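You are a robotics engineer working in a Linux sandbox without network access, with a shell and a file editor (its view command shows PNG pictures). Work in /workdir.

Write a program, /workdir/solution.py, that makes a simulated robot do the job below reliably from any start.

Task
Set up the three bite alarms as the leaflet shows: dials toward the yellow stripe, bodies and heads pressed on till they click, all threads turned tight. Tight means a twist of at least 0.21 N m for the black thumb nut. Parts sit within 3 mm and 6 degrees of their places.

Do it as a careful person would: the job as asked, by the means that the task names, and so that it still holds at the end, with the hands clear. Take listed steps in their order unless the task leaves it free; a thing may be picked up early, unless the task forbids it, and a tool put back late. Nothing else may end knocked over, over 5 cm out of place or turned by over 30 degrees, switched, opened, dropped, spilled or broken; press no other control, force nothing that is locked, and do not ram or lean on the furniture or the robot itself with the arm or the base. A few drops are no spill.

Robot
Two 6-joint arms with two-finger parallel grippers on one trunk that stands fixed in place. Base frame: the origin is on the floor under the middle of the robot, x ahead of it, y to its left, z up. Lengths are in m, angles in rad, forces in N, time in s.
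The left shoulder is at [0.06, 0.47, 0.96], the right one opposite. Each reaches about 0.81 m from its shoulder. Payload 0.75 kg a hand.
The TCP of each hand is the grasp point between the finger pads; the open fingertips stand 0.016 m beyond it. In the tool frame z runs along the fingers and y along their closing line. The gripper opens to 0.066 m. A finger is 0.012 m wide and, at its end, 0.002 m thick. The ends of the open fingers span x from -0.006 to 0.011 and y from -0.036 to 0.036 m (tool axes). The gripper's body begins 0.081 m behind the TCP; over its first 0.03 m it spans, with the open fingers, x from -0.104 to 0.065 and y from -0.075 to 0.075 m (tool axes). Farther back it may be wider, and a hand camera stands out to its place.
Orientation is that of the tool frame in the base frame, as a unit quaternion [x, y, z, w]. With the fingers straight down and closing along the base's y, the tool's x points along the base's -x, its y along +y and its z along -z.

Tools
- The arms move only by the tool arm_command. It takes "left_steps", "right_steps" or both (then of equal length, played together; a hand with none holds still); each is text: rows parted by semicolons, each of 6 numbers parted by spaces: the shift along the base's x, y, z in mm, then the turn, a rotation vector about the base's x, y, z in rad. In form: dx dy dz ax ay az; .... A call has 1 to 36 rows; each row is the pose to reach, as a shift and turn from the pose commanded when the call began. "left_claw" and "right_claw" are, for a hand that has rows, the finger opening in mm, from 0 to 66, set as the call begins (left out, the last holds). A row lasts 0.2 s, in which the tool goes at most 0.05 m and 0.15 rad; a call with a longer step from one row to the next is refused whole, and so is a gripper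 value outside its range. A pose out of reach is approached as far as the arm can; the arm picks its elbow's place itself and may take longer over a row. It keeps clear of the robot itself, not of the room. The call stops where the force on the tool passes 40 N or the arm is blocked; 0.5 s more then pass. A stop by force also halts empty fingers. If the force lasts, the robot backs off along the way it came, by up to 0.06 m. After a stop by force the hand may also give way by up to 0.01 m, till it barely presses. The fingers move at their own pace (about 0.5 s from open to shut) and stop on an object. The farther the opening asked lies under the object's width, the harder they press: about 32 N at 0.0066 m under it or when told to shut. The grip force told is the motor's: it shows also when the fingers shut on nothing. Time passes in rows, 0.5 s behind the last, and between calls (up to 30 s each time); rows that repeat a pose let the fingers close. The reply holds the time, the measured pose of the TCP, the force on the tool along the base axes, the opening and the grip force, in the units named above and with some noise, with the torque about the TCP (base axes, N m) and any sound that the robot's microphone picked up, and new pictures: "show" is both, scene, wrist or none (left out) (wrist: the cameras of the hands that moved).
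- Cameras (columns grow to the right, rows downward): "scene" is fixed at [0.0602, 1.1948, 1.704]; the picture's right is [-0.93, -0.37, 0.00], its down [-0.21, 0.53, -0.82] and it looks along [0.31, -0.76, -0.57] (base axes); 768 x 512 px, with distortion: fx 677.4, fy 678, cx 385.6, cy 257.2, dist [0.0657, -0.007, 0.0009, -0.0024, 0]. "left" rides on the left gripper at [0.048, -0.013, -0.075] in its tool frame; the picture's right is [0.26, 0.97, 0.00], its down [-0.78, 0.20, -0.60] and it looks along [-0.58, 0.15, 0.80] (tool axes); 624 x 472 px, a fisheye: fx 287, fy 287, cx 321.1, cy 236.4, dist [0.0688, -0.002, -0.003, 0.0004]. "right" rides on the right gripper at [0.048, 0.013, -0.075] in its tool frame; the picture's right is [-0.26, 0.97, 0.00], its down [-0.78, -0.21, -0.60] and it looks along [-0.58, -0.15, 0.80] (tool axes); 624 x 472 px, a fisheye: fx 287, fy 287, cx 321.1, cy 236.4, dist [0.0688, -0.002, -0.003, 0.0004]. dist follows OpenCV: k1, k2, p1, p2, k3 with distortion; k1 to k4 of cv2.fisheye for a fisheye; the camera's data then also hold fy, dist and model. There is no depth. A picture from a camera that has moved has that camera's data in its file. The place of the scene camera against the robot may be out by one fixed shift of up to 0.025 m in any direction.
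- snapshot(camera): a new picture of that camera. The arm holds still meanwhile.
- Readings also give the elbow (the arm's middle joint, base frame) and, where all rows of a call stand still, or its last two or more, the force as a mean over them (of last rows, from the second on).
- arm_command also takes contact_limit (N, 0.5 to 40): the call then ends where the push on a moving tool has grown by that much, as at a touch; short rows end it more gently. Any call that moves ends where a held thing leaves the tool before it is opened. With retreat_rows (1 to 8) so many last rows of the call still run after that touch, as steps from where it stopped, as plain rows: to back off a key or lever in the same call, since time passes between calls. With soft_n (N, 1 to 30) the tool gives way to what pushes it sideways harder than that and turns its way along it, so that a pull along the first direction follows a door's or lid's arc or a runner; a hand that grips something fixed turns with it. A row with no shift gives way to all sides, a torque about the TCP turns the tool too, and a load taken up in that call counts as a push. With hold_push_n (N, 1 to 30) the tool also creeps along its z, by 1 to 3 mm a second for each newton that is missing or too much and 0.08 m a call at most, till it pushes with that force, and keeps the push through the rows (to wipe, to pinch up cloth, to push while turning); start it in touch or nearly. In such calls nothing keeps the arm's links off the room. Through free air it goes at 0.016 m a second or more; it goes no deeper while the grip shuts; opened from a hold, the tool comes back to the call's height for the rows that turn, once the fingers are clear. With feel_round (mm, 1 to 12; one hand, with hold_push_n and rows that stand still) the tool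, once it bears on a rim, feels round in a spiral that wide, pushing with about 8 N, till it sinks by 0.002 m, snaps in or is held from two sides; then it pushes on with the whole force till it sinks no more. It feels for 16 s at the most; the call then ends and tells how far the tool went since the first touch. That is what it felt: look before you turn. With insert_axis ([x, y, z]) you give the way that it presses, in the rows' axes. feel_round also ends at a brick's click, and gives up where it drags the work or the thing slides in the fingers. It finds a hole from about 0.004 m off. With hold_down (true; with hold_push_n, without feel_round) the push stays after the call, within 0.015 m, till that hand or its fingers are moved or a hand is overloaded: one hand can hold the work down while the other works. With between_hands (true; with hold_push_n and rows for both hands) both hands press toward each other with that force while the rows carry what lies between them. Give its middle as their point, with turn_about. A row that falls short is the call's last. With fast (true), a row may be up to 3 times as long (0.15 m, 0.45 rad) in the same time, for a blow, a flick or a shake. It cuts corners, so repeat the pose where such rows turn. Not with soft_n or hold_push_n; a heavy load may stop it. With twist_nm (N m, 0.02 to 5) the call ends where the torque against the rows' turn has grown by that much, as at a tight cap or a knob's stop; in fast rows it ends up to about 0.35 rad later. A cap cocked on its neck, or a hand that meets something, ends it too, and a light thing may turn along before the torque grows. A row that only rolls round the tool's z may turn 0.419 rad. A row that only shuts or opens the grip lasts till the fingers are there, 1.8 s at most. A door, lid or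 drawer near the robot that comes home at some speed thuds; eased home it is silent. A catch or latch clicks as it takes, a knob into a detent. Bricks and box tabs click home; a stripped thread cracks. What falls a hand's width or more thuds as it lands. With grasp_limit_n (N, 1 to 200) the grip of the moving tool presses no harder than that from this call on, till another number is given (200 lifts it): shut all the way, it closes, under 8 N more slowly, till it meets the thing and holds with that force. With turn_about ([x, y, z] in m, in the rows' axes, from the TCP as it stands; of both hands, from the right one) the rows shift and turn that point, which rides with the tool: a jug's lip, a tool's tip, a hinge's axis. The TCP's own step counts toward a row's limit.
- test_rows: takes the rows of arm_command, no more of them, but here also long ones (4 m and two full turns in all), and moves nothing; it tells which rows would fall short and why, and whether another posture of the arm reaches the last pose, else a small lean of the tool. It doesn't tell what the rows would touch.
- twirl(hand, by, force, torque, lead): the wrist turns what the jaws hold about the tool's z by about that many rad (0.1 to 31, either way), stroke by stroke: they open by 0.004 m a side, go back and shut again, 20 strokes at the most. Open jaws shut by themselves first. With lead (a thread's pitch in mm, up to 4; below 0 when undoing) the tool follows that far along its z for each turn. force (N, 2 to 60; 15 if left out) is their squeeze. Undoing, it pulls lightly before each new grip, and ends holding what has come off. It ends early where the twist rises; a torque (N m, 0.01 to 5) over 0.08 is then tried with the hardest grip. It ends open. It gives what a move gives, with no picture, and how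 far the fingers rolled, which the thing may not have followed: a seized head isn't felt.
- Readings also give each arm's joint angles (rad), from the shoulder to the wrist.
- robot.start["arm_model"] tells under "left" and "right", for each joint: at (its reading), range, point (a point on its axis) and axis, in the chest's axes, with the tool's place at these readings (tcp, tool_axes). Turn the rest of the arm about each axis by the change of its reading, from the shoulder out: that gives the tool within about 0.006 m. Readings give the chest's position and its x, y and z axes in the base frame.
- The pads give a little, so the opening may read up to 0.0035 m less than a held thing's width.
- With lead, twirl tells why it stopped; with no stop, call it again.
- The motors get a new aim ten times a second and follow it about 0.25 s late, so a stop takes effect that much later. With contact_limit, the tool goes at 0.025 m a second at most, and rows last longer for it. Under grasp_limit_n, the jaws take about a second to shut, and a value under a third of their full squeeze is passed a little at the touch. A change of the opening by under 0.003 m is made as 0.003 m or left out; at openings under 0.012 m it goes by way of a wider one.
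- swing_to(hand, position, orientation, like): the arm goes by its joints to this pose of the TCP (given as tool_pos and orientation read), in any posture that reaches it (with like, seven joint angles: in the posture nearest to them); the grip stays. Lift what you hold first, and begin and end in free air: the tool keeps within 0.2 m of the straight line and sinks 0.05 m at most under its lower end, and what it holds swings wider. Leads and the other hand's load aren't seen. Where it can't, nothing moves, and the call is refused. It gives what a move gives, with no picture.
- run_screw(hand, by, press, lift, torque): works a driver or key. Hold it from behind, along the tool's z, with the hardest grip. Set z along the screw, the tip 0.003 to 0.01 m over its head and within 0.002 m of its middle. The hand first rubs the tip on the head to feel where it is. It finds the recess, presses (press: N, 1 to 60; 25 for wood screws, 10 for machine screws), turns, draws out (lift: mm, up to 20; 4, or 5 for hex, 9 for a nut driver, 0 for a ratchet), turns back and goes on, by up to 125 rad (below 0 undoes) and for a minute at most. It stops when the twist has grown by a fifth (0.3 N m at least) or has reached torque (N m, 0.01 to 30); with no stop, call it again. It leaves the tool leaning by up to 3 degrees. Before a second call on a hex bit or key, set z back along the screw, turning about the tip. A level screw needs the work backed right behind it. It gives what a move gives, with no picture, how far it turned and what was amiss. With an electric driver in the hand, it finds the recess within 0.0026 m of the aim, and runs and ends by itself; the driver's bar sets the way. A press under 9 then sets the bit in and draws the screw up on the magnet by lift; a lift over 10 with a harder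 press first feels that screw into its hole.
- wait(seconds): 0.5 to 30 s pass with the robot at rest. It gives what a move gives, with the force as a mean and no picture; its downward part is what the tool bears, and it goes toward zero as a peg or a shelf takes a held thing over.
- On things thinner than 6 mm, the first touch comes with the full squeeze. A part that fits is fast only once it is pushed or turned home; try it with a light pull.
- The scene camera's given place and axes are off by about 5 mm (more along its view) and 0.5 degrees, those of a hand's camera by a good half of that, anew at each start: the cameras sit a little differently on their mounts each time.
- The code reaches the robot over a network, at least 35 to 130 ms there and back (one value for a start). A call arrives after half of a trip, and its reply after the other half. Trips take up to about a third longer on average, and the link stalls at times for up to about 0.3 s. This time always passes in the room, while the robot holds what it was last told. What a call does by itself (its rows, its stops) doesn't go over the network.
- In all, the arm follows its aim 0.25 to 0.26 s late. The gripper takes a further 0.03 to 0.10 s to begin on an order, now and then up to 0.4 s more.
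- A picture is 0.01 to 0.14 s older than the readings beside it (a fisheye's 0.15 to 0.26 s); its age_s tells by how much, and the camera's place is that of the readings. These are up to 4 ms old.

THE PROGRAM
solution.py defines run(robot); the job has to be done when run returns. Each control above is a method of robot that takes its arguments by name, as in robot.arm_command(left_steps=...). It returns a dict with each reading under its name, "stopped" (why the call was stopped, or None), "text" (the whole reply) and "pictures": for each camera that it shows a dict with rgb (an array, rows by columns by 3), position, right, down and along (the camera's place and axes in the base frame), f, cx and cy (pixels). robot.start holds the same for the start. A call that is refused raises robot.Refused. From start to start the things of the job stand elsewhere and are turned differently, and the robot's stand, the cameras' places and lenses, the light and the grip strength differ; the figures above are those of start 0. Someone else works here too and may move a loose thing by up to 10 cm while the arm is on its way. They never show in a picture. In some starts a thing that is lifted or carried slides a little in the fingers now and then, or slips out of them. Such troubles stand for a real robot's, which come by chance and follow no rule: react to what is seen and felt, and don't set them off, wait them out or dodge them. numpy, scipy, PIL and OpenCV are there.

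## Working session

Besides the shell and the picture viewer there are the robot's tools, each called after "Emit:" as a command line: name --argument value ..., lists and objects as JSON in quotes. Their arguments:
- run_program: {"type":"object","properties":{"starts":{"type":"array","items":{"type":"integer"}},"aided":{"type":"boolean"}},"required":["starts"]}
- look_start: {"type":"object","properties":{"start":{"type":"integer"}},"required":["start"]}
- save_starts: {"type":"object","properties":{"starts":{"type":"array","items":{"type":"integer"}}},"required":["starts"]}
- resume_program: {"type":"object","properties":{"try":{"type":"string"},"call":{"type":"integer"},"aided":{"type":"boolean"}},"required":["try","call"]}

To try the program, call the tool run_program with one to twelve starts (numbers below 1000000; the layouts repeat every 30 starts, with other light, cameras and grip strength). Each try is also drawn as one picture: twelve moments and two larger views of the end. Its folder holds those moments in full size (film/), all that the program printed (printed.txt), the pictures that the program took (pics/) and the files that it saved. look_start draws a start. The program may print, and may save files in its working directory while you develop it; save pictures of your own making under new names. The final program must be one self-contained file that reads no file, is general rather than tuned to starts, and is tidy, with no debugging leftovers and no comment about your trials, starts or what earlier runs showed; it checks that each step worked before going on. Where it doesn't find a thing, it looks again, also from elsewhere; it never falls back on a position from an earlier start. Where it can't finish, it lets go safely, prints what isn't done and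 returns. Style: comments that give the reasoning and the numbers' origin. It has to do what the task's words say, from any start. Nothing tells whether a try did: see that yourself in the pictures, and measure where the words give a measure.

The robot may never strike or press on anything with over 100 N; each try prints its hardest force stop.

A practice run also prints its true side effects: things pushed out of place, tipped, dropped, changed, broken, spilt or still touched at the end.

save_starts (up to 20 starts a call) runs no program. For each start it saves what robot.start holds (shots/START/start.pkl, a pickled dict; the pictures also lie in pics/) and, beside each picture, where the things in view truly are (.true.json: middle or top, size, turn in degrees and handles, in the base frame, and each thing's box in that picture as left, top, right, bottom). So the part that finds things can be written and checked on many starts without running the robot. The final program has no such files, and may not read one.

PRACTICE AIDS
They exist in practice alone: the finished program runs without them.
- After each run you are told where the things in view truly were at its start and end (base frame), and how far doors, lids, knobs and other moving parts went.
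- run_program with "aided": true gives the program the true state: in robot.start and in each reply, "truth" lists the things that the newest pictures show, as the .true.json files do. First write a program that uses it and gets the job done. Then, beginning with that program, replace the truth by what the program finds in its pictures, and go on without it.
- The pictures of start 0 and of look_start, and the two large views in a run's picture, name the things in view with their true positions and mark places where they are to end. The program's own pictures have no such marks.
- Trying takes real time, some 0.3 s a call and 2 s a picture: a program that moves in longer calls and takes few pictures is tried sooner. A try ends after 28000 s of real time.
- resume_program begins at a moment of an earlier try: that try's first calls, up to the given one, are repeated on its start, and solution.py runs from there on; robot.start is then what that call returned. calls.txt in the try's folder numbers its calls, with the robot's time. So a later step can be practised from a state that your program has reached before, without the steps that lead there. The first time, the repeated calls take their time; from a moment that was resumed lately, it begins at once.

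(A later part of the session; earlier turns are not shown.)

Emit:
run_program --starts '[0,1,3,4]'

```text
start 0: the program ran to its end; ended at 2936 s after 899 calls; force stops 25, the hardest at 40 N; side effects: none; picture: runs/019_start0/film.png
truly, at the start (base frame, m): square post middle [0.61, -0.218, 0.81], turned -90.0 degrees; square post middle [0.61, -0.282, 0.81], turned -90.0 degrees; buzz bar middle [0.456, 0.081, 0.754], turned -90.0 degrees; alarm battery middle [0.384, -0.256, 0.764], turned -110.0 degrees; alarm battery middle [0.646, -0.279, 0.764], turned -81.0 degrees; alarm battery middle [0.617, -0.39, 0.764], turned -111.0 degrees; black thumb nut middle [0.34, -0.107, 0.748], turned -102.0 degrees; black thumb nut middle [0.529, -0.26, 0.748], turned -106.0 degrees; red alarm body middle [0.459, 0.381, 0.773], turned -72.0 degrees; red alarm head middle [0.577, 0.453, 0.77], turned -70.0 degrees; green alarm body middle [0.469, 0.481, 0.773], turned -116.0 degrees; green alarm head middle [0.541, 0.275, 0.77], turned -89.0 degrees; blue alarm body middle [0.372, 0.25, 0.773], turned -97.0 degrees; blue alarm head middle [0.531, 0.347, 0.77], turned -122.0 degrees
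truly, at the end (base frame, m): square post middle [0.59, -0.02, 0.812], turned -180.0 degrees; square post middle [0.59, 0.12, 0.812], turned 178.0 degrees; buzz bar middle [0.59, 0.05, 0.862], turned -90.0 degrees; alarm battery middle [0.384, -0.256, 0.764], turned -110.0 degrees; alarm battery middle [0.617, -0.39, 0.764], turned -111.0 degrees; black thumb nut middle [0.59, 0.12, 0.87], turned -146.0 degrees; black thumb nut middle [0.529, -0.26, 0.748], turned -106.0 degrees; red alarm body middle [0.459, 0.381, 0.773], turned -72.0 degrees; red alarm head middle [0.577, 0.453, 0.77], turned -70.0 degrees; green alarm body middle [0.469, 0.481, 0.773], turned -116.0 degrees; green alarm head middle [0.375, -0.052, 0.77], turned -65.0 degrees; blue alarm body middle [0.372, 0.25, 0.773], turned -97.0 degrees; blue alarm head middle [0.531, 0.347, 0.77], turned -122.0 degrees; leaflet middle [0.746, 0.458, 0.873], turned -91.0 degrees
left post: the post does not go home
bar: the bar does not sit right
left nut: the nut does not get tight
left nut: the nut does not get tight
left nut: the nut does not get tight
left nut: the nut does not get tight
left nut: the nut does not get tight
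left nut: the nut does not get tight
'==',name,'clock %.0f real %.0f wait %.0f'%(LINK.last['clock'],time.time()-T0,LINK.wait));g(H,name,*a);H.done.append(name);checkpoint(H,name);end()
                                                                                                   ~^^^^^^^^^^^
  File "/workdir/dev/prog.py", line 1864, in insist
    raise Trouble('%s did not work out' % name)
prog.Trouble: left nut did not work out

start 1: the program ran to its end; ended at 748 s after 220 calls; force stops 0; side effects: none; picture: runs/019_start1/film.png
truly, at the start (base frame, m): square post middle [0.61, -0.218, 0.81], turned -90.0 degrees; square post middle [0.61, -0.282, 0.81], turned -90.0 degrees; buzz bar middle [0.426, 0.062, 0.754], turned -73.0 degrees; alarm battery middle [0.42, -0.248, 0.764], turned -60.0 degrees; alarm battery middle [0.41, -0.305, 0.764], turned -56.0 degrees; alarm battery middle [0.505, -0.411, 0.764], turned -74.0 degrees; black thumb nut middle [0.395, -0.181, 0.748], turned -119.0 degrees; black thumb nut middle [0.453, -0.15, 0.748], turned -96.0 degrees; red alarm body middle [0.382, 0.277, 0.773], turned -122.0 degrees; red alarm head middle [0.466, 0.475, 0.77], turned -102.0 degrees; green alarm body middle [0.352, 0.403, 0.773], turned -113.0 degrees; green alarm head middle [0.678, 0.197, 0.77], turned -123.0 degrees; blue alarm body middle [0.574, 0.226, 0.773], turned -76.0 degrees; blue alarm head middle [0.562, 0.413, 0.77], turned -73.0 degrees
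truly, at the end (base frame, m): square post middle [0.59, 0.12, 0.812], turned -90.0 degrees; square post middle [0.537, 0.306, 0.748], turned 37.0 degrees; buzz bar middle [0.426, 0.062, 0.754], turned -73.0 degrees; alarm battery middle [0.42, -0.248, 0.764], turned -60.0 degrees; alarm battery middle [0.41, -0.305, 0.764], turned -56.0 degrees; alarm battery middle [0.505, -0.411, 0.764], turned -74.0 degrees; black thumb nut middle [0.395, -0.181, 0.748], turned -119.0 degrees; black thumb nut middle [0.453, -0.15, 0.748], turned -96.0 degrees; red alarm body middle [0.382, 0.277, 0.773], turned -122.0 degrees; red alarm head middle [0.466, 0.475, 0.77], turned -102.0 degrees; green alarm body middle [0.352, 0.403, 0.773], turned -113.0 degrees; green alarm head middle [0.377, -0.105, 0.77], turned -116.0 degrees; blue alarm body middle [0.476, 0.15, 0.773], turned -65.0 degrees; blue alarm head middle [0.562, 0.413, 0.77], turned -73.0 degrees
left post: the post does not go home
right post: the post is nowhere to be seen
right post: the post is nowhere to be seen
right post: the post is nowhere to be seen
right post: the post is nowhere to be seen
right post: the post is nowhere to be seen
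right post: the post is nowhere to be seen
=',name,'clock %.0f real %.0f wait %.0f'%(LINK.last['clock'],time.time()-T0,LINK.wait));g(H,name,*a);H.done.append(name);checkpoint(H,name);end()
                                                                                                   ~^^^^^^^^^^^
  File "/workdir/dev/prog.py", line 1864, in insist
    raise Trouble('%s did not work out' % name)
prog.Trouble: right post did not work out

start 3: the program ran to its end; ended at 2954 s after 933 calls; force stops 11, the hardest at 40 N; side effects: bz cell0 is still touched; picture: runs/019_start3/film.png
truly, at the start (base frame, m): square post middle [0.61, -0.218, 0.81], turned -90.0 degrees; square post middle [0.61, -0.282, 0.81], turned -90.0 degrees; buzz bar middle [0.439, 0.049, 0.754], turned -114.0 degrees; alarm battery middle [0.427, -0.232, 0.764], turned -93.0 degrees; alarm battery middle [0.655, -0.337, 0.764], turned -67.0 degrees; alarm battery middle [0.54, -0.382, 0.764], turned -64.0 degrees; black thumb nut middle [0.564, -0.126, 0.748], turned -110.0 degrees; black thumb nut middle [0.566, -0.295, 0.748], turned -72.0 degrees; red alarm body middle [0.464, 0.394, 0.773], turned -72.0 degrees; red alarm head middle [0.538, 0.444, 0.77], turned -106.0 degrees; green alarm body middle [0.442, 0.469, 0.773], turned -75.0 degrees; green alarm head middle [0.63, 0.32, 0.77], turned -67.0 degrees; blue alarm body middle [0.596, 0.219, 0.773], turned -83.0 degrees; blue alarm head middle [0.54, 0.302, 0.77], turned -104.0 degrees; leaflet middle [0.803, 0.414, 0.873], turned -94.0 degrees
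truly, at the end (base frame, m): square post middle [0.59, -0.019, 0.815], turned 178.0 degrees; square post middle [0.59, 0.121, 0.812], turned -2.0 degrees; buzz bar middle [0.591, 0.052, 0.863], turned -90.0 degrees; alarm battery middle [0.591, 0.193, 0.925], turned -90.0 degrees; alarm battery middle [0.655, -0.337, 0.764], turned -67.0 degrees; alarm battery middle [0.54, -0.382, 0.764], turned -64.0 degrees; black thumb nut middle [0.591, 0.122, 0.87], turned 175.0 degrees; black thumb nut middle [0.591, -0.018, 0.873], turned -92.0 degrees; red alarm body middle [0.591, 0.192, 0.894], turned -90.0 degrees; red alarm head middle [0.538, 0.444, 0.77], turned -106.0 degrees; green alarm body middle [0.591, 0.052, 0.896], turned -90.0 degrees; green alarm head middle [0.63, 0.32, 0.77], turned -67.0 degrees; blue alarm body middle [0.592, -0.088, 0.899], turned -90.0 degrees; blue alarm head middle [0.429, 0.203, 0.77], turned -65.0 degrees; leaflet middle [0.803, 0.414, 0.873], turned -94.0 degrees
left nut: the nut does not get tight
left nut: the nut does not get tight
left nut: the nut does not get tight
right nut: the nut does not get tight
red battery: the battery does not sit right
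red battery: the battery does not go home
red battery: the battery does not go home
red battery: the battery does not sit right
red battery: the battery does not go home
red battery: the battery does not go home
',name,'clock %.0f real %.0f wait %.0f'%(LINK.last['clock'],time.time()-T0,LINK.wait));g(H,name,*a);H.done.append(name);checkpoint(H,name);end()
                                                                                                   ~^^^^^^^^^^^
  File "/workdir/dev/prog.py", line 1864, in insist
    raise Trouble('%s did not work out' % name)
prog.Trouble: red battery did not work out

start 4: the program ran to its end; ended at 530 s after 162 calls; force stops 0; side effects: none; picture: runs/019_start4/film.png
truly, at the start (base frame, m): square post middle [0.61, -0.218, 0.81], turned -90.0 degrees; square post middle [0.61, -0.282, 0.81], turned -90.0 degrees; buzz bar middle [0.424, 0.071, 0.754], turned -82.0 degrees; alarm battery middle [0.511, -0.32, 0.764], turned -94.0 degrees; alarm battery middle [0.659, -0.249, 0.764], turned -80.0 degrees; alarm battery middle [0.552, -0.41, 0.764], turned -112.0 degrees; black thumb nut middle [0.386, -0.137, 0.748], turned -100.0 degrees; black thumb nut middle [0.437, -0.197, 0.748], turned -78.0 degrees; red alarm body middle [0.338, 0.296, 0.773], turned -112.0 degrees; red alarm head middle [0.583, 0.49, 0.77], turned -104.0 degrees; green alarm body middle [0.499, 0.396, 0.773], turned -54.0 degrees; green alarm head middle [0.528, 0.236, 0.77], turned -67.0 degrees; blue alarm body middle [0.435, 0.305, 0.773], turned -108.0 degrees; blue alarm head middle [0.588, 0.338, 0.77], turned -106.0 degrees
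truly, at the end (base frame, m): square post middle [0.342, 0.078, 0.748], turned 76.0 degrees; square post middle [0.347, -0.034, 0.748], turned 75.0 degrees; buzz bar middle [0.424, 0.071, 0.754], turned -82.0 degrees; alarm battery middle [0.511, -0.32, 0.764], turned -94.0 degrees; alarm battery middle [0.659, -0.249, 0.764], turned -80.0 degrees; alarm battery middle [0.552, -0.41, 0.764], turned -112.0 degrees; black thumb nut middle [0.386, -0.137, 0.748], turned -100.0 degrees; black thumb nut middle [0.437, -0.197, 0.748], turned -78.0 degrees; red alarm body middle [0.338, 0.296, 0.773], turned -112.0 degrees; red alarm head middle [0.583, 0.49, 0.77], turned -104.0 degrees; green alarm body middle [0.499, 0.396, 0.773], turned -54.0 degrees; green alarm head middle [0.482, 0.147, 0.77], turned -91.0 degrees; blue alarm body middle [0.435, 0.305, 0.773], turned -108.0 degrees; blue alarm head middle [0.588, 0.338, 0.77], turned -106.0 degrees
left post: the post does not go home
left post: the post does not go home
left post: the post does not go home
left post: the post does not go home
left post: the post does not go home
left post: the post is not where it was
==',name,'clock %.0f real %.0f wait %.0f'%(LINK.last['clock'],time.time()-T0,LINK.wait));g(H,name,*a);H.done.append(name);checkpoint(H,name);end()
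                                                                                                   ~^^^^^^^^^^^
  File "/workdir/dev/prog.py", line 1864, in insist
    raise Trouble('%s did not work out' % name)
prog.Trouble: left post did not work out
```

```bash
cd /workdir; ls runs | tail -4; for r in runs/019*; do echo $r; grep -E "==|PRINT" $r/notes.txt | cut -c1-110; done
```

```text
019_start0
019_start1
019_start3
019_start4
runs/019_start0
  2 == survey clock 4 real 4 wait 3
 15 == making way clock 47 real 57 wait 43
 24 == left post clock 79 real 96 wait 72
 45 PRINT left post: the post does not go home
 59 == right post clock 185 real 216 wait 176
 71 == bar clock 224 real 260 wait 216
 82 PRINT bar: the bar does not sit right
 91 == left nut clock 280 real 333 wait 282
208 PRINT left nut: the nut does not get tight
349 PRINT left nut: the nut does not get tight
483 PRINT left nut: the nut does not get tight
621 PRINT left nut: the nut does not get tight
747 PRINT left nut: the nut does not get tight
899 PRINT left nut: the nut does not get tight
    note('==',name,'clock %.0f real %.0f wait %.0f'%(LINK.last['clock'],time.time()-T0,LINK.wait));g(H,name,*a
899 == end clock 2936 real 3463 wait 3326
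runs/019_start1
  2 == survey clock 4 real 4 wait 3
 12 == making way clock 40 real 49 wait 34
 29 == left post clock 89 real 106 wait 81
 49 PRINT left post: the post does not go home
 75 == right post clock 232 real 257 wait 216
100 PRINT right post: the post is nowhere to be seen
124 PRINT right post: the post is nowhere to be seen
148 PRINT right post: the post is nowhere to be seen
172 PRINT right post: the post is nowhere to be seen
196 PRINT right post: the post is nowhere to be seen
220 PRINT right post: the post is nowhere to be seen
    note('==',name,'clock %.0f real %.0f wait %.0f'%(LINK.last['clock'],time.time()-T0,LINK.wait));g(H,name,*a
220 == end clock 748 real 691 wait 614
runs/019_start3
  2 == survey clock 4 real 3 wait 3
 12 == making way clock 40 real 52 wait 37
 40 == left post clock 116 real 136 wait 108
 60 == right post clock 175 real 200 wait 163
 70 == bar clock 210 real 237 wait 196
 81 == left nut clock 246 real 281 wait 236
209 PRINT left nut: the nut does not get tight
344 PRINT left nut: the nut does not get tight
470 PRINT left nut: the nut does not get tight
548 == right nut clock 1776 real 2009 wait 1901
716 PRINT right nut: the nut does not get tight
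782 == red body clock 2547 real 2954 wait 2829
794 == green body clock 2578 real 2996 wait 2867
811 == blue body clock 2620 real 3050 wait 2916
833 == red battery clock 2679 real 3126 wait 2984
855 PRINT red battery: the battery does not sit right
874 PRINT red battery: the battery does not go home
892 PRINT red battery: the battery does not go home
908 PRINT red battery: the battery does not sit right
918 PRINT red battery: the battery does not go home
933 PRINT red battery: the battery does not go home
    note('==',name,'clock %.0f real %.0f wait %.0f'%(LINK.last['clock'],time.time()-T0,LINK.wait));g(H,name,*a
933 == end clock 2954 real 3577 wait 3389
runs/019_start4
  2 == survey clock 4 real 4 wait 3
 12 == making way clock 38 real 49 wait 36
 22 == left post clock 65 real 83 wait 61
 42 PRINT left post: the post does not go home
 57 PRINT left post: the post does not go home
 72 PRINT left post: the post does not go home
 87 PRINT left post: the post does not go home
112 PRINT left post: the post does not go home
162 PRINT left post: the post is not where it was
    note('==',name,'clock %.0f real %.0f wait %.0f'%(LINK.last['clock'],time.time()-T0,LINK.wait));g(H,name,*a
162 == end clock 530 real 552 wait 479
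```

```bash
cd /workdir; sed -n 1,110p runs/019_start0/notes.txt | cut -c1-150
```

```text
  2 == survey clock 4 real 4 wait 3
  3   doubt green body 0.00
  3   doubt red head 0.00
 10   doubt post 0.00
 15 == making way clock 47 real 57 wait 43
 15 take green head left -90 15 26 [542. 280.   0.]
 17   doubt bar 0.37
 18   doubt blue body 0.14
 20   took gap 30.7 [-0.4  0.1 -1.   0.4  0.6  0.2] m0.76
 24   put [380. -50.   0.] [-0.7 -0.3 -0.1  0.1  0.1  0.2] seen 0.74
 24 == left post clock 79 real 96 wait 72
 24 take post right 0 20 85 [ 617. -280.    6.]
 29   took gap 15.0 [-0.7 -2.9  1.3  2.2 -2.5  0.8] m0.75
 33   put [380.  50.   0.] [-1.5 -3.  -0.  -0.1  0.1  0.7] seen 0.88
 33 take post left 0 30 85 [378.  47.  -0.]
 38   SLID [ 0.8  0.1 -0.6 -1.9 -3.8 -0.8] gap 15.0 seen 0.74
 38   took gap 15.0 [-4.2  2.   1.2 -1.9 -4.1 -0.8] m0.74
 39   SLID [ 4.3  0.1  6.3 -0.3  1.4 -1.2] gap 15.0 seen 0.79
 41   enter [-2.6  1.5 23.4  0.2  0.6 -0.2] F [-6.5  4.9  3.1] m0.74 base seen 0.47
 42   SLID [ 1.7 -0.   2.4 -0.   7.1  1.4] gap 15.0 seen 0.75
 42   seat [-2.3  1.5 18.7  0.2  5.5 -1.2] F [ 6.9 -3.8 18.2] m0.75 base seen 0.49
 43   SLID [ 1.9 -0.  -1.8 -1.3  6.9 -2.3] gap 15.0 seen 0.68
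 43   seat [ 0.1  2.1 16.4 -0.9  5.3  2.9] F [ 17.9 -10.8  24.1] m0.68 base seen 0.52
 44   SLID [ 1.8  0.   3.3  0.1 10.  -0.5] gap 15.0 seen 0.64
 44   seat [-4.2  1.8  7.7 -0.6  9.1  1.1] F [ 21.3 -12.7  25.4] m0.64 base seen 0.64
 45   SLID [ 0.4  0.8  6.5  0.4 17.  -1.5] gap 15.0 seen 0.62
 45   seat [-16.8   0.1  -4.   -1.   16.8   1. ] F [ 18.7 -12.3  23.3] m0.62 base seen 0.69
 45 PRINT left post: the post does not go home
 50   put [ 430. -150.    0.] [-0.1  2.7  0.  -0.2  0.1 -1. ] seen 0.92
 50 take post left 0 60 85 [ 430. -147.    0.]
 54   took gap 15.0 [ 1.2 -0.3 -0.6  1.3 -0.2  0.3] m0.89
 56   enter [-0.8  1.2 23.1  0.  -0.2  0.2] F [ 2.6 -1.1  2.5] m0.85 base seen 0.73
 57   seat [-0.1  0.7  1.4 -0.  -0.2  0.8] F [-12.1   4.1  11.9] m0.84 base seen 0.69
 59   left [-0.1  0.5  1.3  0.2 -0.7  0.1] seen 0.78
 59 == right post clock 185 real 216 wait 176
 59 take post right 90 55 85 [ 616. -213.    6.]
 62   doubt bar 0.33
 65   SLID [21.2 -0.3 17.4  0.1  1.4  0.2] gap 6.5 seen 0.68
 65   took gap 6.5 [21.8 -0.1 14.3  0.1  1.5  0.2] m0.68
 66   SLID [12.6  0.   6.8 -5.  -1.  -3.4] gap 6.3 seen 0.92
 68   enter [-1.2 -0.8 22.4 -0.2  0.2  1.4] F [-1.6 -2.3  2.3] m0.92 base None 0.74
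 69   seat [-1.7 -0.7  0.3 -0.4  0.5  0.6] F [-6.  -6.4  8.7] m0.95 base None 0.74
 71   left [-1.2 -0.8  0.4  0.1 -0.3 -0.2] seen 0.93
 71 == bar clock 224 real 260 wait 216
 73 take bar left 0 50 21 [458.  85.   1.]
 77   took gap 10.5 [ 1.3  0.1  1.4 -0.  -0.  -0. ] m0.61
 78   SLID [ 2.6  0.   2.5  0.3 -0.6  0. ] gap 10.5 seen 0.58
 79   enter [-3.3  2.3 12.6  1.   1.2  0.2] F [-3.5  4.  -1. ] m0.58 base seen 0.68
 80   seat [-1.4  0.2  0.6  0.1 -0.2  0.3] F [ 1.  -3.1  8.7] m0.62 base seen 0.70
 82   left [-3.   0.2  1.4  0.1 -0.8  0.1] seen 0.60
 82 PRINT bar: the bar does not sit right
 82 take bar left 0 50 21 [591.  55. 110.]
 86   took gap 10.5 [1.4 0.1 1.6 0.1 0.3 0. ] m0.57
 88   enter [-1.6  1.9 11.9  0.2  1.1  0.1] F [-0.1  0.5 -0.5] m0.57 base seen 0.68
 89   seat [-1.4  0.2  1.1  0.  -0.5  0.2] F [ 1.8 -3.8  8. ] m0.61 base seen 0.67
 91   left [-1.9  0.1  1.3  0.  -0.6  0.2] seen 0.59
 91 == left nut clock 280 real 333 wait 282
 91 take nut left -30 30 12.5 [ 344. -106.   -0.]
 95   took gap 28.0 [1.8 0.3 0.5 0.1 1.9 0.1] m0.91
 97   enter [-0.9  0.   8.5  0.   0.8  0.2] F [ 1.8 -1.2  6.2] m0.83 base seen 0.79
 99   sweep 35 30 -95
103   stroke Mz 0.17 gap 28.0 
107   stroke Mz 0.17 gap 28.0 
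111   stroke Mz 0.14 gap 28.5 
113   nut [-0.1 -0.4  7.2] seen 0.81
115   stroke Mz 0.15 gap 28.8 
119   stroke Mz 0.13 gap 28.8 
123   stroke Mz 0.17 gap 28.3 
125   nut [-0.3 -0.5  5.8] seen 0.81
127   stroke Mz 0.17 gap 28.0 
131   stroke Mz 0.12 gap 28.5 
135   stroke Mz 0.11 gap 28.8 
137   nut [-0.4 -0.5  4.6] seen 0.82
139   stroke Mz 0.20 gap 28.8 
143   stroke Mz -0.07 gap 28.5 
147   stroke Mz 0.08 gap 28.3 
149   nut [-0.5 -0.8  3.3] seen 0.84
151   stroke Mz 0.13 gap 28.3 
155   stroke Mz 0.18 gap 28.5 
159   stroke Mz 0.01 gap 28.8 
161   nut [-0.5 -0.8  1.7] seen 0.84
163   stroke Mz 0.06 gap 28.8 
165   nut [-0.6 -0.9  1.4] seen 0.86
167   stroke Mz 0.14 gap 28.5 
169   nut [-0.7 -1.   0.8] seen 0.86
171   stroke Mz 0.64 gap 28.3 
173   nut [-0.7 -1.   1. ] seen 0.84
175   stroke Mz 0.40 gap 28.0 
177   nut [-0.8 -1.   1.1] seen 0.86
179   stroke Mz 0.28 gap 27.0 
181   nut [-0.8 -1.   0.9] seen 0.87
183   stroke Mz 0.40 gap 27.5 
185   nut [-0.9 -1.   0.7] seen 0.87
187   stroke Mz -0.02 gap 0.0 stopped in row 21 (left hand): the held thing left the tool; the commanded 
190   nut [-0.9 -0.9  0.7] seen 0.88
192   stroke Mz 0.52 gap 27.5 
194   nut [-0.8 -0.9  0.7] seen 0.87
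196   stroke Mz 0.25 gap 28.0 
198   nut [-0.8 -0.9  0.6] seen 0.87
200   stroke Mz -0.07 gap 0.0 stopped in row 28 (left hand): the held thing left the tool; the commanded 
203   nut [-0.8 -0.9  0.8] seen 0.87
205   stroke Mz 0.19 gap 28.3 
207   nut [-0.8 -0.9  0.7] seen 0.88
208 PRINT left nut: the nut does not get tight
208 take nut left -75 40 12.5 [592. 125. 123.]
212   took gap 28.8 [-0.4  0.6  2.  -1.1 -0.2  1.1] m0.78
214   enter [-1.5  0.6  6.4  0.4  0.2 -0.1] F [ 8.7 -4.   1.7] m0.79 base None 0.22
216   sweep 35 30 -95
220   stroke Mz -0.09 gap 24.0 stopped in row 16 (left hand): the force on the tool passed its limit at 40
223   nut [-0.5 -0.8  0.6] seen 0.78
```

```bash
cd /workdir; sed -n 1,70p runs/019_start4/notes.txt | cut -c1-150
```

```text
  2 == survey clock 4 real 4 wait 3
  3   doubt red head 0.00
  4   MOVED red body [319.6 290.3  -0. ] [11.9  3.6  0.   0.1 -0.  -1.9] 0.73
  4   MOVED green body [476.7 398.7  -0. ] [14.5 -1.3 -0.   0.  -0.  -2. ] 0.75
  4   doubt blue head 0.00
 10   doubt post 0.00
 12 == making way clock 38 real 49 wait 36
 12 take green head left -90 10 26 [525. 239.  -0.]
 14   doubt bar 0.33
 18   took gap 30.8 [-0.8  0.2 -0.9 -0.1  0.4 -0. ] m0.65
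 22   put [480. 150.   0.] [-1.2 -0.6 -0.1 -0.1 -0.  -0.3] seen 0.70
 22 == left post clock 65 real 83 wait 61
 22 take post right 0 15 85 [ 610. -279.    6.]
 27   took gap 15.2 [-1.   0.3 -1.2 -0.3 -0.8 -0. ] m0.86
 31   doubt green head 0.23
 31   put [ 330. -100.    0.] [-0.2 -1.1 -0.  -0.  -0.1  0.4] seen 0.88
 31 take post left -90 30 85 [ 330. -101.   -0.]
 36   SLID [10.1 -0.1 15.9  0.5 -1.3 -0.7] gap 15.2 seen 0.80
 36   took gap 15.2 [ 9.4 -1.3 15.1  0.5 -0.9 -0.7] m0.80
 38   enter [-5.9  3.5 17.9  0.7  1.6 -0.5] F [-0.1 -0.1  1.7] m0.74 base seen 0.56
 39   SLID [ 1.7  0.6  3.2 -2.5  6.8 -0.8] gap 15.2 seen 0.70
 39   seat [-7.6  4.   9.1  1.7  5.9  2. ] F [ 4.8 -3.9 16.6] m0.70 base seen 0.58
 40   SLID [ 1.7 -0.2  0.9 -1.3  6.8 -0.5] gap 15.2 seen 0.73
 40   seat [-7.3  4.4  6.   1.1  6.2  1.4] F [ 9.8 -6.5 21.7] m0.73 base seen 0.62
 41   SLID [ 2.3 -0.2 -0.1  0.7  4.   0.5] gap 15.2 seen 0.68
 41   seat [-7.4  4.  -4.4  0.6  4.4 -0.4] F [10.5 -7.5 23.1] m0.68 base seen 0.64
 42   seat [ -4.8   4.4 -10.7   1.    1.3  -0.3] F [ 9.9 -8.8 24.2] m0.66 base seen 0.62
 42 PRINT left post: the post does not go home
 47   put [ 330. -100.    0.] [-1.3  3.7  0.1  0.   0.1 -0.4] seen 0.94
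 47 take post left -90 30 60 [329. -96.   0.]
 51   SLID [ 5.9  0.3 10.6 -0.1  0.1 -0.3] gap 15.2 seen 0.73
 51   took gap 15.2 [ 5.9  0.2  9.1 -0.1  0.  -0.3] m0.73
 52   SLID [ 6.1 -0.2  9.7  0.5  0.2  1. ] gap 15.2 seen 0.74
 53   enter [-2.   2.4 17.2  0.7 -0.5  0.4] F [0.  0.3 0.9] m0.70 base seen 0.59
 54   SLID [-0.4 -0.4 -0.5 -0.7  4.6  1.8] gap 15.2 seen 0.62
 54   seat [-8.7  3.2  5.7  2.1  4.4 -1.6] F [-5.   2.3 14.2] m0.62 base seen 0.58
 55   SLID [ 1.6  0.3  0.6 -1.7  6.3 -1.5] gap 15.2 seen 0.65
 55   seat [-7.5  3.6  3.1  0.9  6.   1.6] F [ 8.4 -6.4 20.2] m0.65 base seen 0.59
 56   SLID [-0.5  0.1  1.7  0.7 16.2 -1. ] gap 15.2 seen 0.59
 56   seat [-20.4   3.4  -1.8  -0.1  16.1   0.2] F [10.9 -8.  22.4] m0.59 base seen 0.68
 57   SLID [ 1.9 -0.2 -2.8 -0.4 -1.1  0.3] gap 15.2 seen 0.54
 57   seat [ -3.    6.2 -12.6   1.5  -0.5   0.4] F [10.7 -8.1 21.5] m0.54 base seen 0.74
 57 PRINT left post: the post does not go home
 58   SLID [-1.5  0.3  2.8 -0.5 12.3 -1. ] gap 15.2 seen 0.55
 62   put [ 330. -100.    0.] [-0.9  2.1  0.2 -0.  -0.  -0.2] seen 0.81
 62 take post left -90 30 60 [329. -98.   0.]
 64   doubt battery 0.29
 66   doubt battery 0.15
 66   SLID [ 8.   0.4 13.9 -0.3 -0.4 -0.6] gap 15.2 seen 0.71
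 66   took gap 15.2 [ 8.1  0.3 13.7 -0.3 -0.3 -0.6] m0.71
 68   SLID [ 9.9  0.1 17.1 -0.2  1.  -0.8] gap 15.2 seen 0.65
 68   enter [-6.9  4.5 -1.8  0.7  2.   0.8] F [-6.7  5.1  0.3] m0.65 base seen 0.56
 69   seat [-4.   5.4 -4.8  1.9  1.4 -0.5] F [ 6.  -6.  11.7] m0.67 base seen 0.58
 70   seat [-3.5  4.9 -5.4  1.5  0.9  0.2] F [ 6.2 -5.4 18. ] m0.67 base seen 0.59
 71   seat [-3.3  5.2 -6.9  1.8  0.6  0.1] F [ 8.2 -7.1 23.6] m0.68 base seen 0.57
 72   seat [ -4.6   5.5 -12.4   1.    1.1  -0.5] F [ 9.  -7.5 25.6] m0.66 base seen 0.60
 72 PRINT left post: the post does not go home
 77   put [ 330. -100.    0.] [-2.   5.1 -0.  -0.   0.2 -0.4] seen 0.93
 77 take post left -90 30 85 [328. -95.  -0.]
 81   SLID [ 9.4  0.  15.   0.2 -0.7 -0.4] gap 15.2 seen 0.79
 81   took gap 15.2 [ 9.4 -0.5 14.4  0.2 -0.6 -0.4] m0.79
 83   enter [-4.7  3.  18.4  0.5  1.4 -0.1] F [ 0.7 -0.4  1.5] m0.80 base seen 0.57
 84   SLID [ 1.1  0.2  2.1 -2.3  7.4  0. ] gap 15.2 seen 0.75
 84   seat [-7.3  4.3 11.1  2.   6.2  0.9] F [ 5.5 -4.5 17.3] m0.75 base seen 0.58
 85   SLID [ 1.3 -0.1  0.2 -0.7  7.3 -0.8] gap 15.2 seen 0.77
 85   seat [-5.9  4.1  7.9  0.6  6.4  1.1] F [10.9 -6.9 22.4] m0.77 base seen 0.63
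 86   SLID [ 0.8  0.2  0.4 -0.5  5.7 -0.7] gap 15.2 seen 0.73
 86   seat [-9.3  4.1 -3.2  0.5  6.1  0.9] F [10.1 -7.6 23.3] m0.73 base seen 0.67
 87   SLID [ 1.4  0.1 -0.  -0.3  4.4 -0.3] gap 15.2 seen 0.68
 87   seat [-10.2   5.2 -11.6   0.9   5.    0.7] F [ 9.3 -7.4 23.5] m0.68 base seen 0.74
```

```bash
cd /workdir; python dev/view.py 019_start4 34 36 37 38 38:r 42:r
```

```text
(no output)
```

View /tmp/a.png

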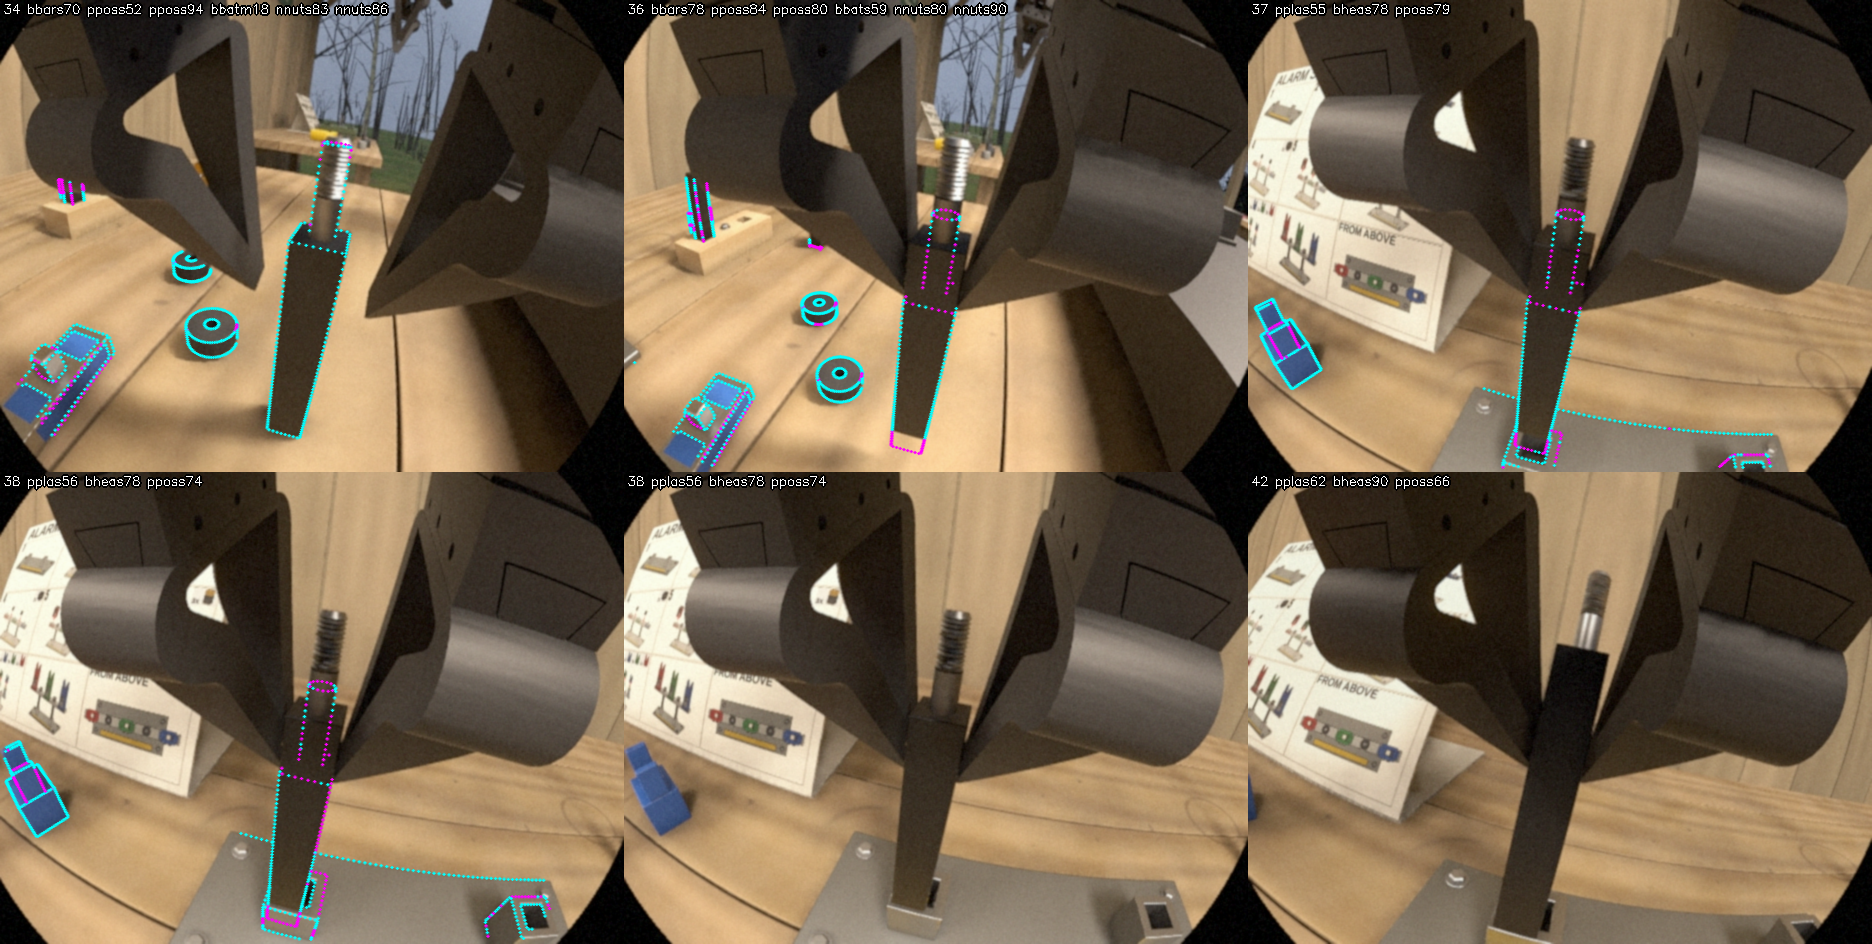

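```bash
cd /workdir; cat src/d_vision.py; sed -n 1,126p src/b_shape.py
```

```text
# ---------------------------------------------------------------------------
# Seeing: fit the edges of known shapes to a picture
# ---------------------------------------------------------------------------

WOOD = np.array([180., 142., 97.])   # pictures are balanced so that the table reads this


def ramp(value, low, high):
    return np.clip((value - low) / (high - low), 0, 1)


def likeness(rgb):
    """How much each balanced colour looks like each of PAINTS (0 to 1, last axis).

    With u = log(r/g) and v = log(b/g), wood lies near (0.2, -0.4), red (1.3, -0.4), green
    (-0.6, -0.8), blue (-0.4, 0.5), orange (0.45, -1.4) and yellow (0.1, -1.0).
    """
    r, g, b = np.moveaxis(rgb + 4, -1, 0)
    u, v = np.log(r / g), np.log(b / g)
    red = ramp(u, 0.48, 0.75) * ramp(v, -0.95, -0.7)
    green = ramp(u, 0.05, -0.2) * ramp(v, -0.1, -0.3)
    blue = ramp(v - u, 0.0, 0.3) * ramp(v, -0.05, 0.15)
    yellow = ramp(v, -0.5, -0.75) * ramp(u, -0.2, -0.05) * ramp(u, 0.36, 0.26)
    orange = ramp(v, -0.6, -0.85) * ramp(u, 0.12, 0.25) * ramp(u, 0.85, 0.7)
    # Black faces mirror the table a little, so the darkest ones may be brownish.
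    top = np.maximum(np.maximum(r, g), b)
    grey = (np.minimum(np.minimum(r, g), b) + 10) / (top + 10)
    black = np.maximum(ramp(top, 105, 65) * ramp(grey, 0.46, 0.62),
                       ramp(top, 75, 55) * ramp(grey, 0.39, 0.48))
    # At a grazing angle they turn as light as mid grey under the sky, or dark brown over the table.
    dull = np.maximum(ramp(top, 165, 130) * ramp(grey, 0.66, 0.76), ramp(top, 120, 90) * ramp(grey, 0.39, 0.48))
    plain = 1 - np.max([red, green, blue, yellow], 0)
    return np.stack([np.ones_like(r), plain, dull, black, red, green, blue, yellow, orange], -1)


class Picture:
    """A hand camera's picture and its fisheye lens (cv2.fisheye's model)."""

    def __init__(self, data, balance):
        self.rgb = cv2.GaussianBlur(data['rgb'].astype(np.float32), (0, 0), 0.6) * balance
        self.focal = np.array([data['f'], data['fy']])
        self.centre = np.array([data['cx'], data['cy']])
        self.bend = np.r_[np.array(data['dist'])[::-1], 1.0]

    def project(self, points):
        across = np.hypot(points[:, 0], points[:, 1]) + 1e-12
        angle = np.arctan2(across, points[:, 2])
        scale = angle * np.polyval(self.bend, angle ** 2) / across
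        return points[:, :2] * scale[:, None] * self.focal + self.centre

    def rays(self, pixels):
        flat = (pixels - self.centre) / self.focal
        angle = radius = np.linalg.norm(flat, axis=1)
        for _ in range(8):
            angle = radius / np.polyval(self.bend, angle ** 2)
        return np.c_[unit(flat) * np.sin(angle)[:, None], np.cos(angle)]

    def shows(self, pixels, margin=4):
        """Inside the frame and inside the lens's circle (1.13 focal lengths wide)."""
        size = np.array(self.rgb.shape[1::-1])
        return (((pixels > margin) & (pixels < size - 1 - margin)).all(-1)
                & (np.linalg.norm((pixels - self.centre) / self.focal, axis=-1) < 1.12))

    def at(self, pixels):
        grid = pixels.astype(np.float32)
        return cv2.remap(self.rgb, grid[..., 0], grid[..., 1], cv2.INTER_LINEAR,
                         borderMode=cv2.BORDER_REPLICATE)


class Item:
    """A shape expected in a picture.

    Its pose is in the room's frame, or in the camera's if it rides with the
    hand.  With a covariance the pose is fitted, else it is taken as it is.
    After the fit, `seen` tells how many edge samples should show and `match`
    which part of them does.
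    """

    def __init__(self, shape, pose, cov=None, rides=False, measured=True):
        self.shape, self.pose, self.cov = shape, pose, cov
        self.rides, self.measured = rides, measured
        self.seen = self.match = 0.0

    def in_camera(self, eye):
        return self.pose if self.rides else eye.inv @ self.pose

    @property
    def evidence(self):
        """For comparing guesses: edges that show speak for one, edges that do not against it."""
        return self.seen * (self.match - 0.3)


class Edges:
    """The samples of one item that should show, and the picture's edges near them."""

    def __init__(self, picture, item, eye, items, reach):
        shape, pose = item.shape, item.in_camera(eye)
        view = unit(pose.inv.p - shape.points)
        first, second = (view * shape.first).sum(1), (view * shape.second).sum(1)
        keep = (np.maximum(first, second) > 0.08) & ~shape.outline_only
        keep |= shape.outline_only & (first * second < 0)
        keep &= picture.shows(picture.project(pose @ shape.points))
        for other in items:
            into_other = other.in_camera(eye).inv
            keep[keep] = ~other.shape.hides(into_other.p, (into_other @ pose) @ shape.points[keep])
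        self.count = keep.sum()
        if not self.count:
            return
        first, second = first[keep], second[keep]
        self.points = pose @ shape.contour(view)[keep]
        self.pixels = picture.project(self.points)
        self.slope = np.stack([picture.project(self.points + 1e-5 * e) - self.pixels
                               for e in np.eye(3)], -1) / 1e-5
        along = np.einsum('nij,nj->ni', self.slope, shape.along[keep] @ pose.R.T)
        # Samples closer than 3 px in the picture tell the same thing twice.
        self.weight = shape.weight[keep] * np.minimum(1, np.linalg.norm(along, axis=1) / 3)
        along = unit(along)
        self.normal = along[:, ::-1] * [1, -1]
        into = np.einsum('nij,nj->ni', self.slope, shape.into[keep] @ pose.R.T)
        self.normal *= np.where((self.normal * into).sum(1) > 0, -1, 1)[:, None]
        # The normal now leads from the first face to the second, or to what lies beyond.
        paints = shape.paints[keep]
        inner = np.where(first > 0, paints[:, 0], paints[:, 1])
        outline = np.minimum(first, second) <= 0
        # An edge between two faces of one paint may well not show, nor one of a face seen
        # edge-on.  Where they show they help the fit, but they do not count toward the match.
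        self.telling = ((outline | (paints[:, 0] != paints[:, 1]))
                        * np.where(shape.outline_only[keep], 1, ramp(np.maximum(first, second), 0.1, 0.3)))
        self.search(picture, along, inner, paints[:, 1], outline, reach)

    def search(self, picture, along, inner, outer, outline, reach):
        """Score every half pixel across each sample as the place of its edge."""
        steps = np.arange(-reach - 3.5, reach + 3.6, 0.5)
        line = self.pixels[:, None] + steps[:, None] * self.normal[:, None]
        colours = np.mean([picture.at(line + side * along[:, None]) for side in (-1.2, 0, 1.2)], 0)
        change = np.linalg.norm(colours[:, 2:] - colours[:, :-2], axis=-1)
        like = likeness(colours)
        inside, beyond = (like[np.arange(self.count), :, paint] for paint in (inner, outer))
        # Colour blurs more than brightness, so each side is tried both 2 and 3.5 px off the edge.
        ends = 1 - 0.7 * np.minimum(inside[:, 11:-3], inside[:, 14:]) * (inner > 2)[:, None]
        fits = (np.maximum(inside[:, :-14], inside[:, 3:-11])
                * np.where(outline[:, None], ends, np.maximum(beyond[:, 11:-3], beyond[:, 14:])))
        left, mid, right = change[:, 5:-7], change[:, 6:-6], change[:, 7:-5]
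        contrast = mid / (colours[:, 7:-7].mean(-1) + 30)
        # Wood grain and sensor noise stay under a contrast of about 0.05 a pixel.
        score = contrast ** 2 / (contrast ** 2 + 0.06 ** 2) * (0.05 + 0.95 * fits)
        self.peak = score * ((mid >= left) & (mid > right))
        self.steps = steps[7:-7]
        self.offsets = self.steps + 0.5 * np.clip(
            (left - right) / (2 * np.minimum(left - 2 * mid + right, -1e-6)), -1, 1)

    def best_shift(self, reach):
        """The shift of the whole item in the picture that most edges agree with."""
        span = np.arange(-reach, reach + 0.1)
        shifts = np.stack(np.meshgrid(span, span), -1).reshape(-1, 2)
        shifts = shifts[np.linalg.norm(shifts, axis=1) <= reach]
        broad = cv2.GaussianBlur(cv2.dilate(self.peak.astype(np.float32), np.ones((1, 3))), (9, 1), 2)
        cells = np.rint((self.normal @ shifts.T - self.steps[0]) * 2).astype(int)
        votes = self.weight @ np.take_along_axis(broad, cells, 1)
        return shifts[np.argmax(votes * (1 - 0.2 * (shifts ** 2).sum(1) / reach ** 2))]

    def nearest(self, expected, width):
        """Offset and trust of the likeliest edge about `width` px from the expected offset."""
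        worth = self.peak * np.exp(-0.5 * ((self.offsets - expected[:, None]) / width) ** 2)
        pick = np.arange(self.count), worth.argmax(1)
        return self.offsets[pick], worth[pick]

    def jacobian(self, frame, origin):
        """Offsets' change with a shift and turn about `origin`, given in `frame`'s axes."""
        pull = np.einsum('ni,nij->nj', self.normal, self.slope)
        return np.c_[pull @ frame, np.cross(self.points - origin, pull) @ frame]


def fit(picture, items, eye=Pose(), eye_cov=None, reach=12):
    """Fit the items' poses, and the camera's if it has a covariance, to the picture.

    The first pass looks `reach` px around, the later ones ever more narrowly.
    Returns the camera's pose and covariance; the items are changed in place.
    """
    camera = Item(None, eye, eye_cov)
    free = [item for item in [camera] + items if item.cov is not None]
    slots = {item: slice(6 * i, 6 * i + 6) for i, item in enumerate(free)}
    priors = [item.pose for item in free]
    prior = np.zeros((6 * len(free),) * 2)
    for item in free:
        prior[slots[item], slots[item]] = np.linalg.inv(item.cov)
    for span, widths in ((reach, (3, 3, 2.5, 2)), (5, (2.5, 2, 1.5)), (4, (1.5, 1.2, 1, 1))):
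        found = []
        for item in items:
            edges = Edges(picture, item, camera.pose, items, span) if item.measured else None
            item.seen = item.match = 0.0
            if edges and edges.count:
                J = np.zeros((edges.count, len(prior)))
                frame = np.eye(3) if item.rides else camera.pose.R.T
                if item in slots:
                    J[:, slots[item]] = edges.jacobian(frame, item.in_camera(camera.pose).p)
                if camera in slots and not item.rides:
                    J[:, slots[camera]] = -edges.jacobian(frame, 0)
                shift = edges.best_shift(span) if span > 5 else np.zeros(2)
                found.append([item, edges, J, edges.normal @ shift])
        drift = np.ravel([item.pose - pose for item, pose in zip(free, priors)])
        for width in widths:
            information, pull = prior.copy(), -prior @ drift
            for item, edges, J, expected in found:
                offsets, worth = edges.nearest(expected, width)
                # One sample counts as good to 1 px: errors along an edge go together.
                weight = worth * edges.weight
                information += J.T @ (J * weight[:, None])
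                pull += J.T @ (weight * offsets)
                item.seen = edges.weight @ edges.telling
                item.match = weight @ edges.telling / (item.seen + 1e-6)
            step = np.linalg.solve(information, pull)
            for entry in found:
                entry[3] = entry[2] @ step
        for item in free:
            item.pose = item.pose + step[slots[item]]
    cov = np.linalg.inv(information)
    for item in free:
        item.cov = cov[slots[item], slots[item]]
    return camera.pose, camera.cov


# ---------------------------------------------------------------------------
# Shapes: the edges that a camera can see and the solids that hide them
# ---------------------------------------------------------------------------

PAINTS = ('any', 'plain', 'dull', 'black', 'red', 'green', 'blue', 'yellow', 'orange')


def cuboid(x, y, z):
    return np.array(list(itertools.product(x, y, z)), float)


def both(half):
    return -half, half


def disc(radius, heights, centre=(0, 0), sides=24):
    a = np.arange(sides) * 2 * np.pi / sides
    return np.array([(centre[0] + radius * np.cos(t), centre[1] + radius * np.sin(t), z)
                     for z in heights for t in a])


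class Shape:
    """A rigid thing, built in mm about the middle of its foot.

    Each edge is kept as sample points with the two faces that meet there:
    their normals, their paints, and a direction that leads into the first.
    """

    def __init__(self, spacing=2.0, merit=0.45, rounding=0.0):
        self.spacing = spacing   # mm between samples
        self.rounding = rounding   # radius of the solids' edges
        self.merit = merit       # least product of paint score and edge match for a first find
        self.samples, self.solids, self.corners, self.blobs = [], [], [], []

    def edge(self, a, b, normals, into, paints, outline_only=False, weight=1.0):
        a, b = np.array(a, float), np.array(b, float)
        length = np.linalg.norm(b - a)
        count = max(1, round(length / self.spacing))
        for s in (np.arange(count) + 0.5) / count:
            self.samples.append(np.r_[
                (a + s * (b - a)) * MM, (b - a) / count * MM, normals[0], normals[1], into,
                PAINTS.index(paints[0]), PAINTS.index(paints[1]), outline_only, weight,
                self.rounding * MM * (np.dot(*normals) < 0.9)])

    def solid(self, corners, paint=None, keep=lambda middle: True, weight=1.0, swell=-0.3):
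        """A convex solid; with a paint, also those of its edges that `keep` accepts."""
        hull = ConvexHull(corners)
        planes = np.unique(hull.equations.round(5), axis=0)
        self.solids.append(np.c_[planes[:, :3], (planes[:, 3] - swell) * MM])
        self.corners.append(corners[hull.vertices] * MM)
        if paint is None:
            return
        for i, facet in enumerate(hull.simplices):
            for k, j in enumerate(hull.neighbors[i]):
                n1, n2 = hull.equations[i, :3], hull.equations[j, :3]
                a, b = corners[np.delete(facet, k)]
                if j > i and n1 @ n2 < 0.9999 and keep((a + b) / 2):
                    into = unit(n1 * (n1 @ n2) - n2)
                    # A bend under 25 degrees is part of a round face.
                    self.edge(a, b, (n1, n2), into, (paint, paint), n1 @ n2 > 0.9, weight)

    def patch(self, corners, normal, paint, ground, sides=None, weight=1.0):
        """The border of a flat patch of one paint on a face of another."""
        corners = np.array(corners, float)
        for i in sides or range(len(corners)):
            a, b = corners[i], corners[(i + 1) % len(corners)]
            into = unit(np.cross(normal, b - a))
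            into *= np.sign(into @ (corners.mean(0) - a))
            self.edge(a, b, (normal, normal), into, (paint, ground), weight=weight)

    def blob(self, corners, *paints):
        """From afar these corners enclose these paints, and the first paint ends there."""
        self.blobs.append((tuple(map(PAINTS.index, paints)), np.array(corners) * MM))

    def done(self):
        table = np.array(self.samples).reshape(-1, 20)
        self.points, self.along, self.first, self.second, self.into = np.split(table[:, :15], 5, 1)
        self.paints = table[:, 15:17].astype(int)
        self.outline_only, self.weight, self.radii = table[:, 17] > 0, table[:, 18], table[:, 19:]
        corners = np.vstack(self.corners + [self.points])
        self.low, self.high = corners.min(0), corners.max(0)
        self.middle = (self.low + self.high) / 2
        self.radius = np.linalg.norm(self.high - self.middle)
        # Corners and edge points, about one every 5 mm, to test for touching.
        self.cloud = corners[np.unique((corners / 0.005).round(), axis=0, return_index=True)[1]]
        return self

    def contour(self, view):
        """Where the rounded edges show, seen along `view`: at the outline, else in the bend's middle."""
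        both_ways = self.first + self.second
        outline = unit(np.cross(view, self.along))
        outline *= np.sign((outline * both_ways).sum(1))[:, None]
        inner = np.minimum((view * self.first).sum(1), (view * self.second).sum(1)) > 0
        axis = -2 * both_ways / ((both_ways ** 2).sum(1, keepdims=True) + 1e-6)
        return self.points + self.radii * (axis + np.where(inner[:, None], unit(both_ways), outline))

    def distance(self, points):
        """The least distance of the points from the solids (a little less near corners)."""
        return min((points @ planes[:, :3].T + planes[:, 3]).max(1).min() for planes in self.solids)

    def hides(self, eye, points):
        """Which of the points lie behind a solid (all in the shape's frame)."""
        hidden = np.zeros(len(points), bool)
        ways, to_middle = unit(points - eye), self.middle - eye
        if (np.linalg.norm(np.cross(ways, to_middle), axis=1) > self.radius).all():
            return hidden
        for planes in self.solids:
            start = planes[:, :3] @ eye + planes[:, 3]
            slope = (points - eye) @ planes[:, :3].T + 1e-12
            cross = -start / slope
            enter = np.where(slope < 0, cross, 0).max(1)
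            leave = np.where(slope > 0, cross, 1).min(1)
            hidden |= enter < leave
        return hidden


def level(x, y, z):
    """Corners of a level rectangle, in order."""
    return [(x[0], y[0], z), (x[1], y[0], z), (x[1], y[1], z), (x[0], y[1], z)]


def facing(x, y, z):
    """Corners of an upright rectangle across y, in order: foot, side, top, side."""
    return [(x, y[0], z[0]), (x, y[1], z[0]), (x, y[1], z[1]), (x, y[0], z[1])]
```

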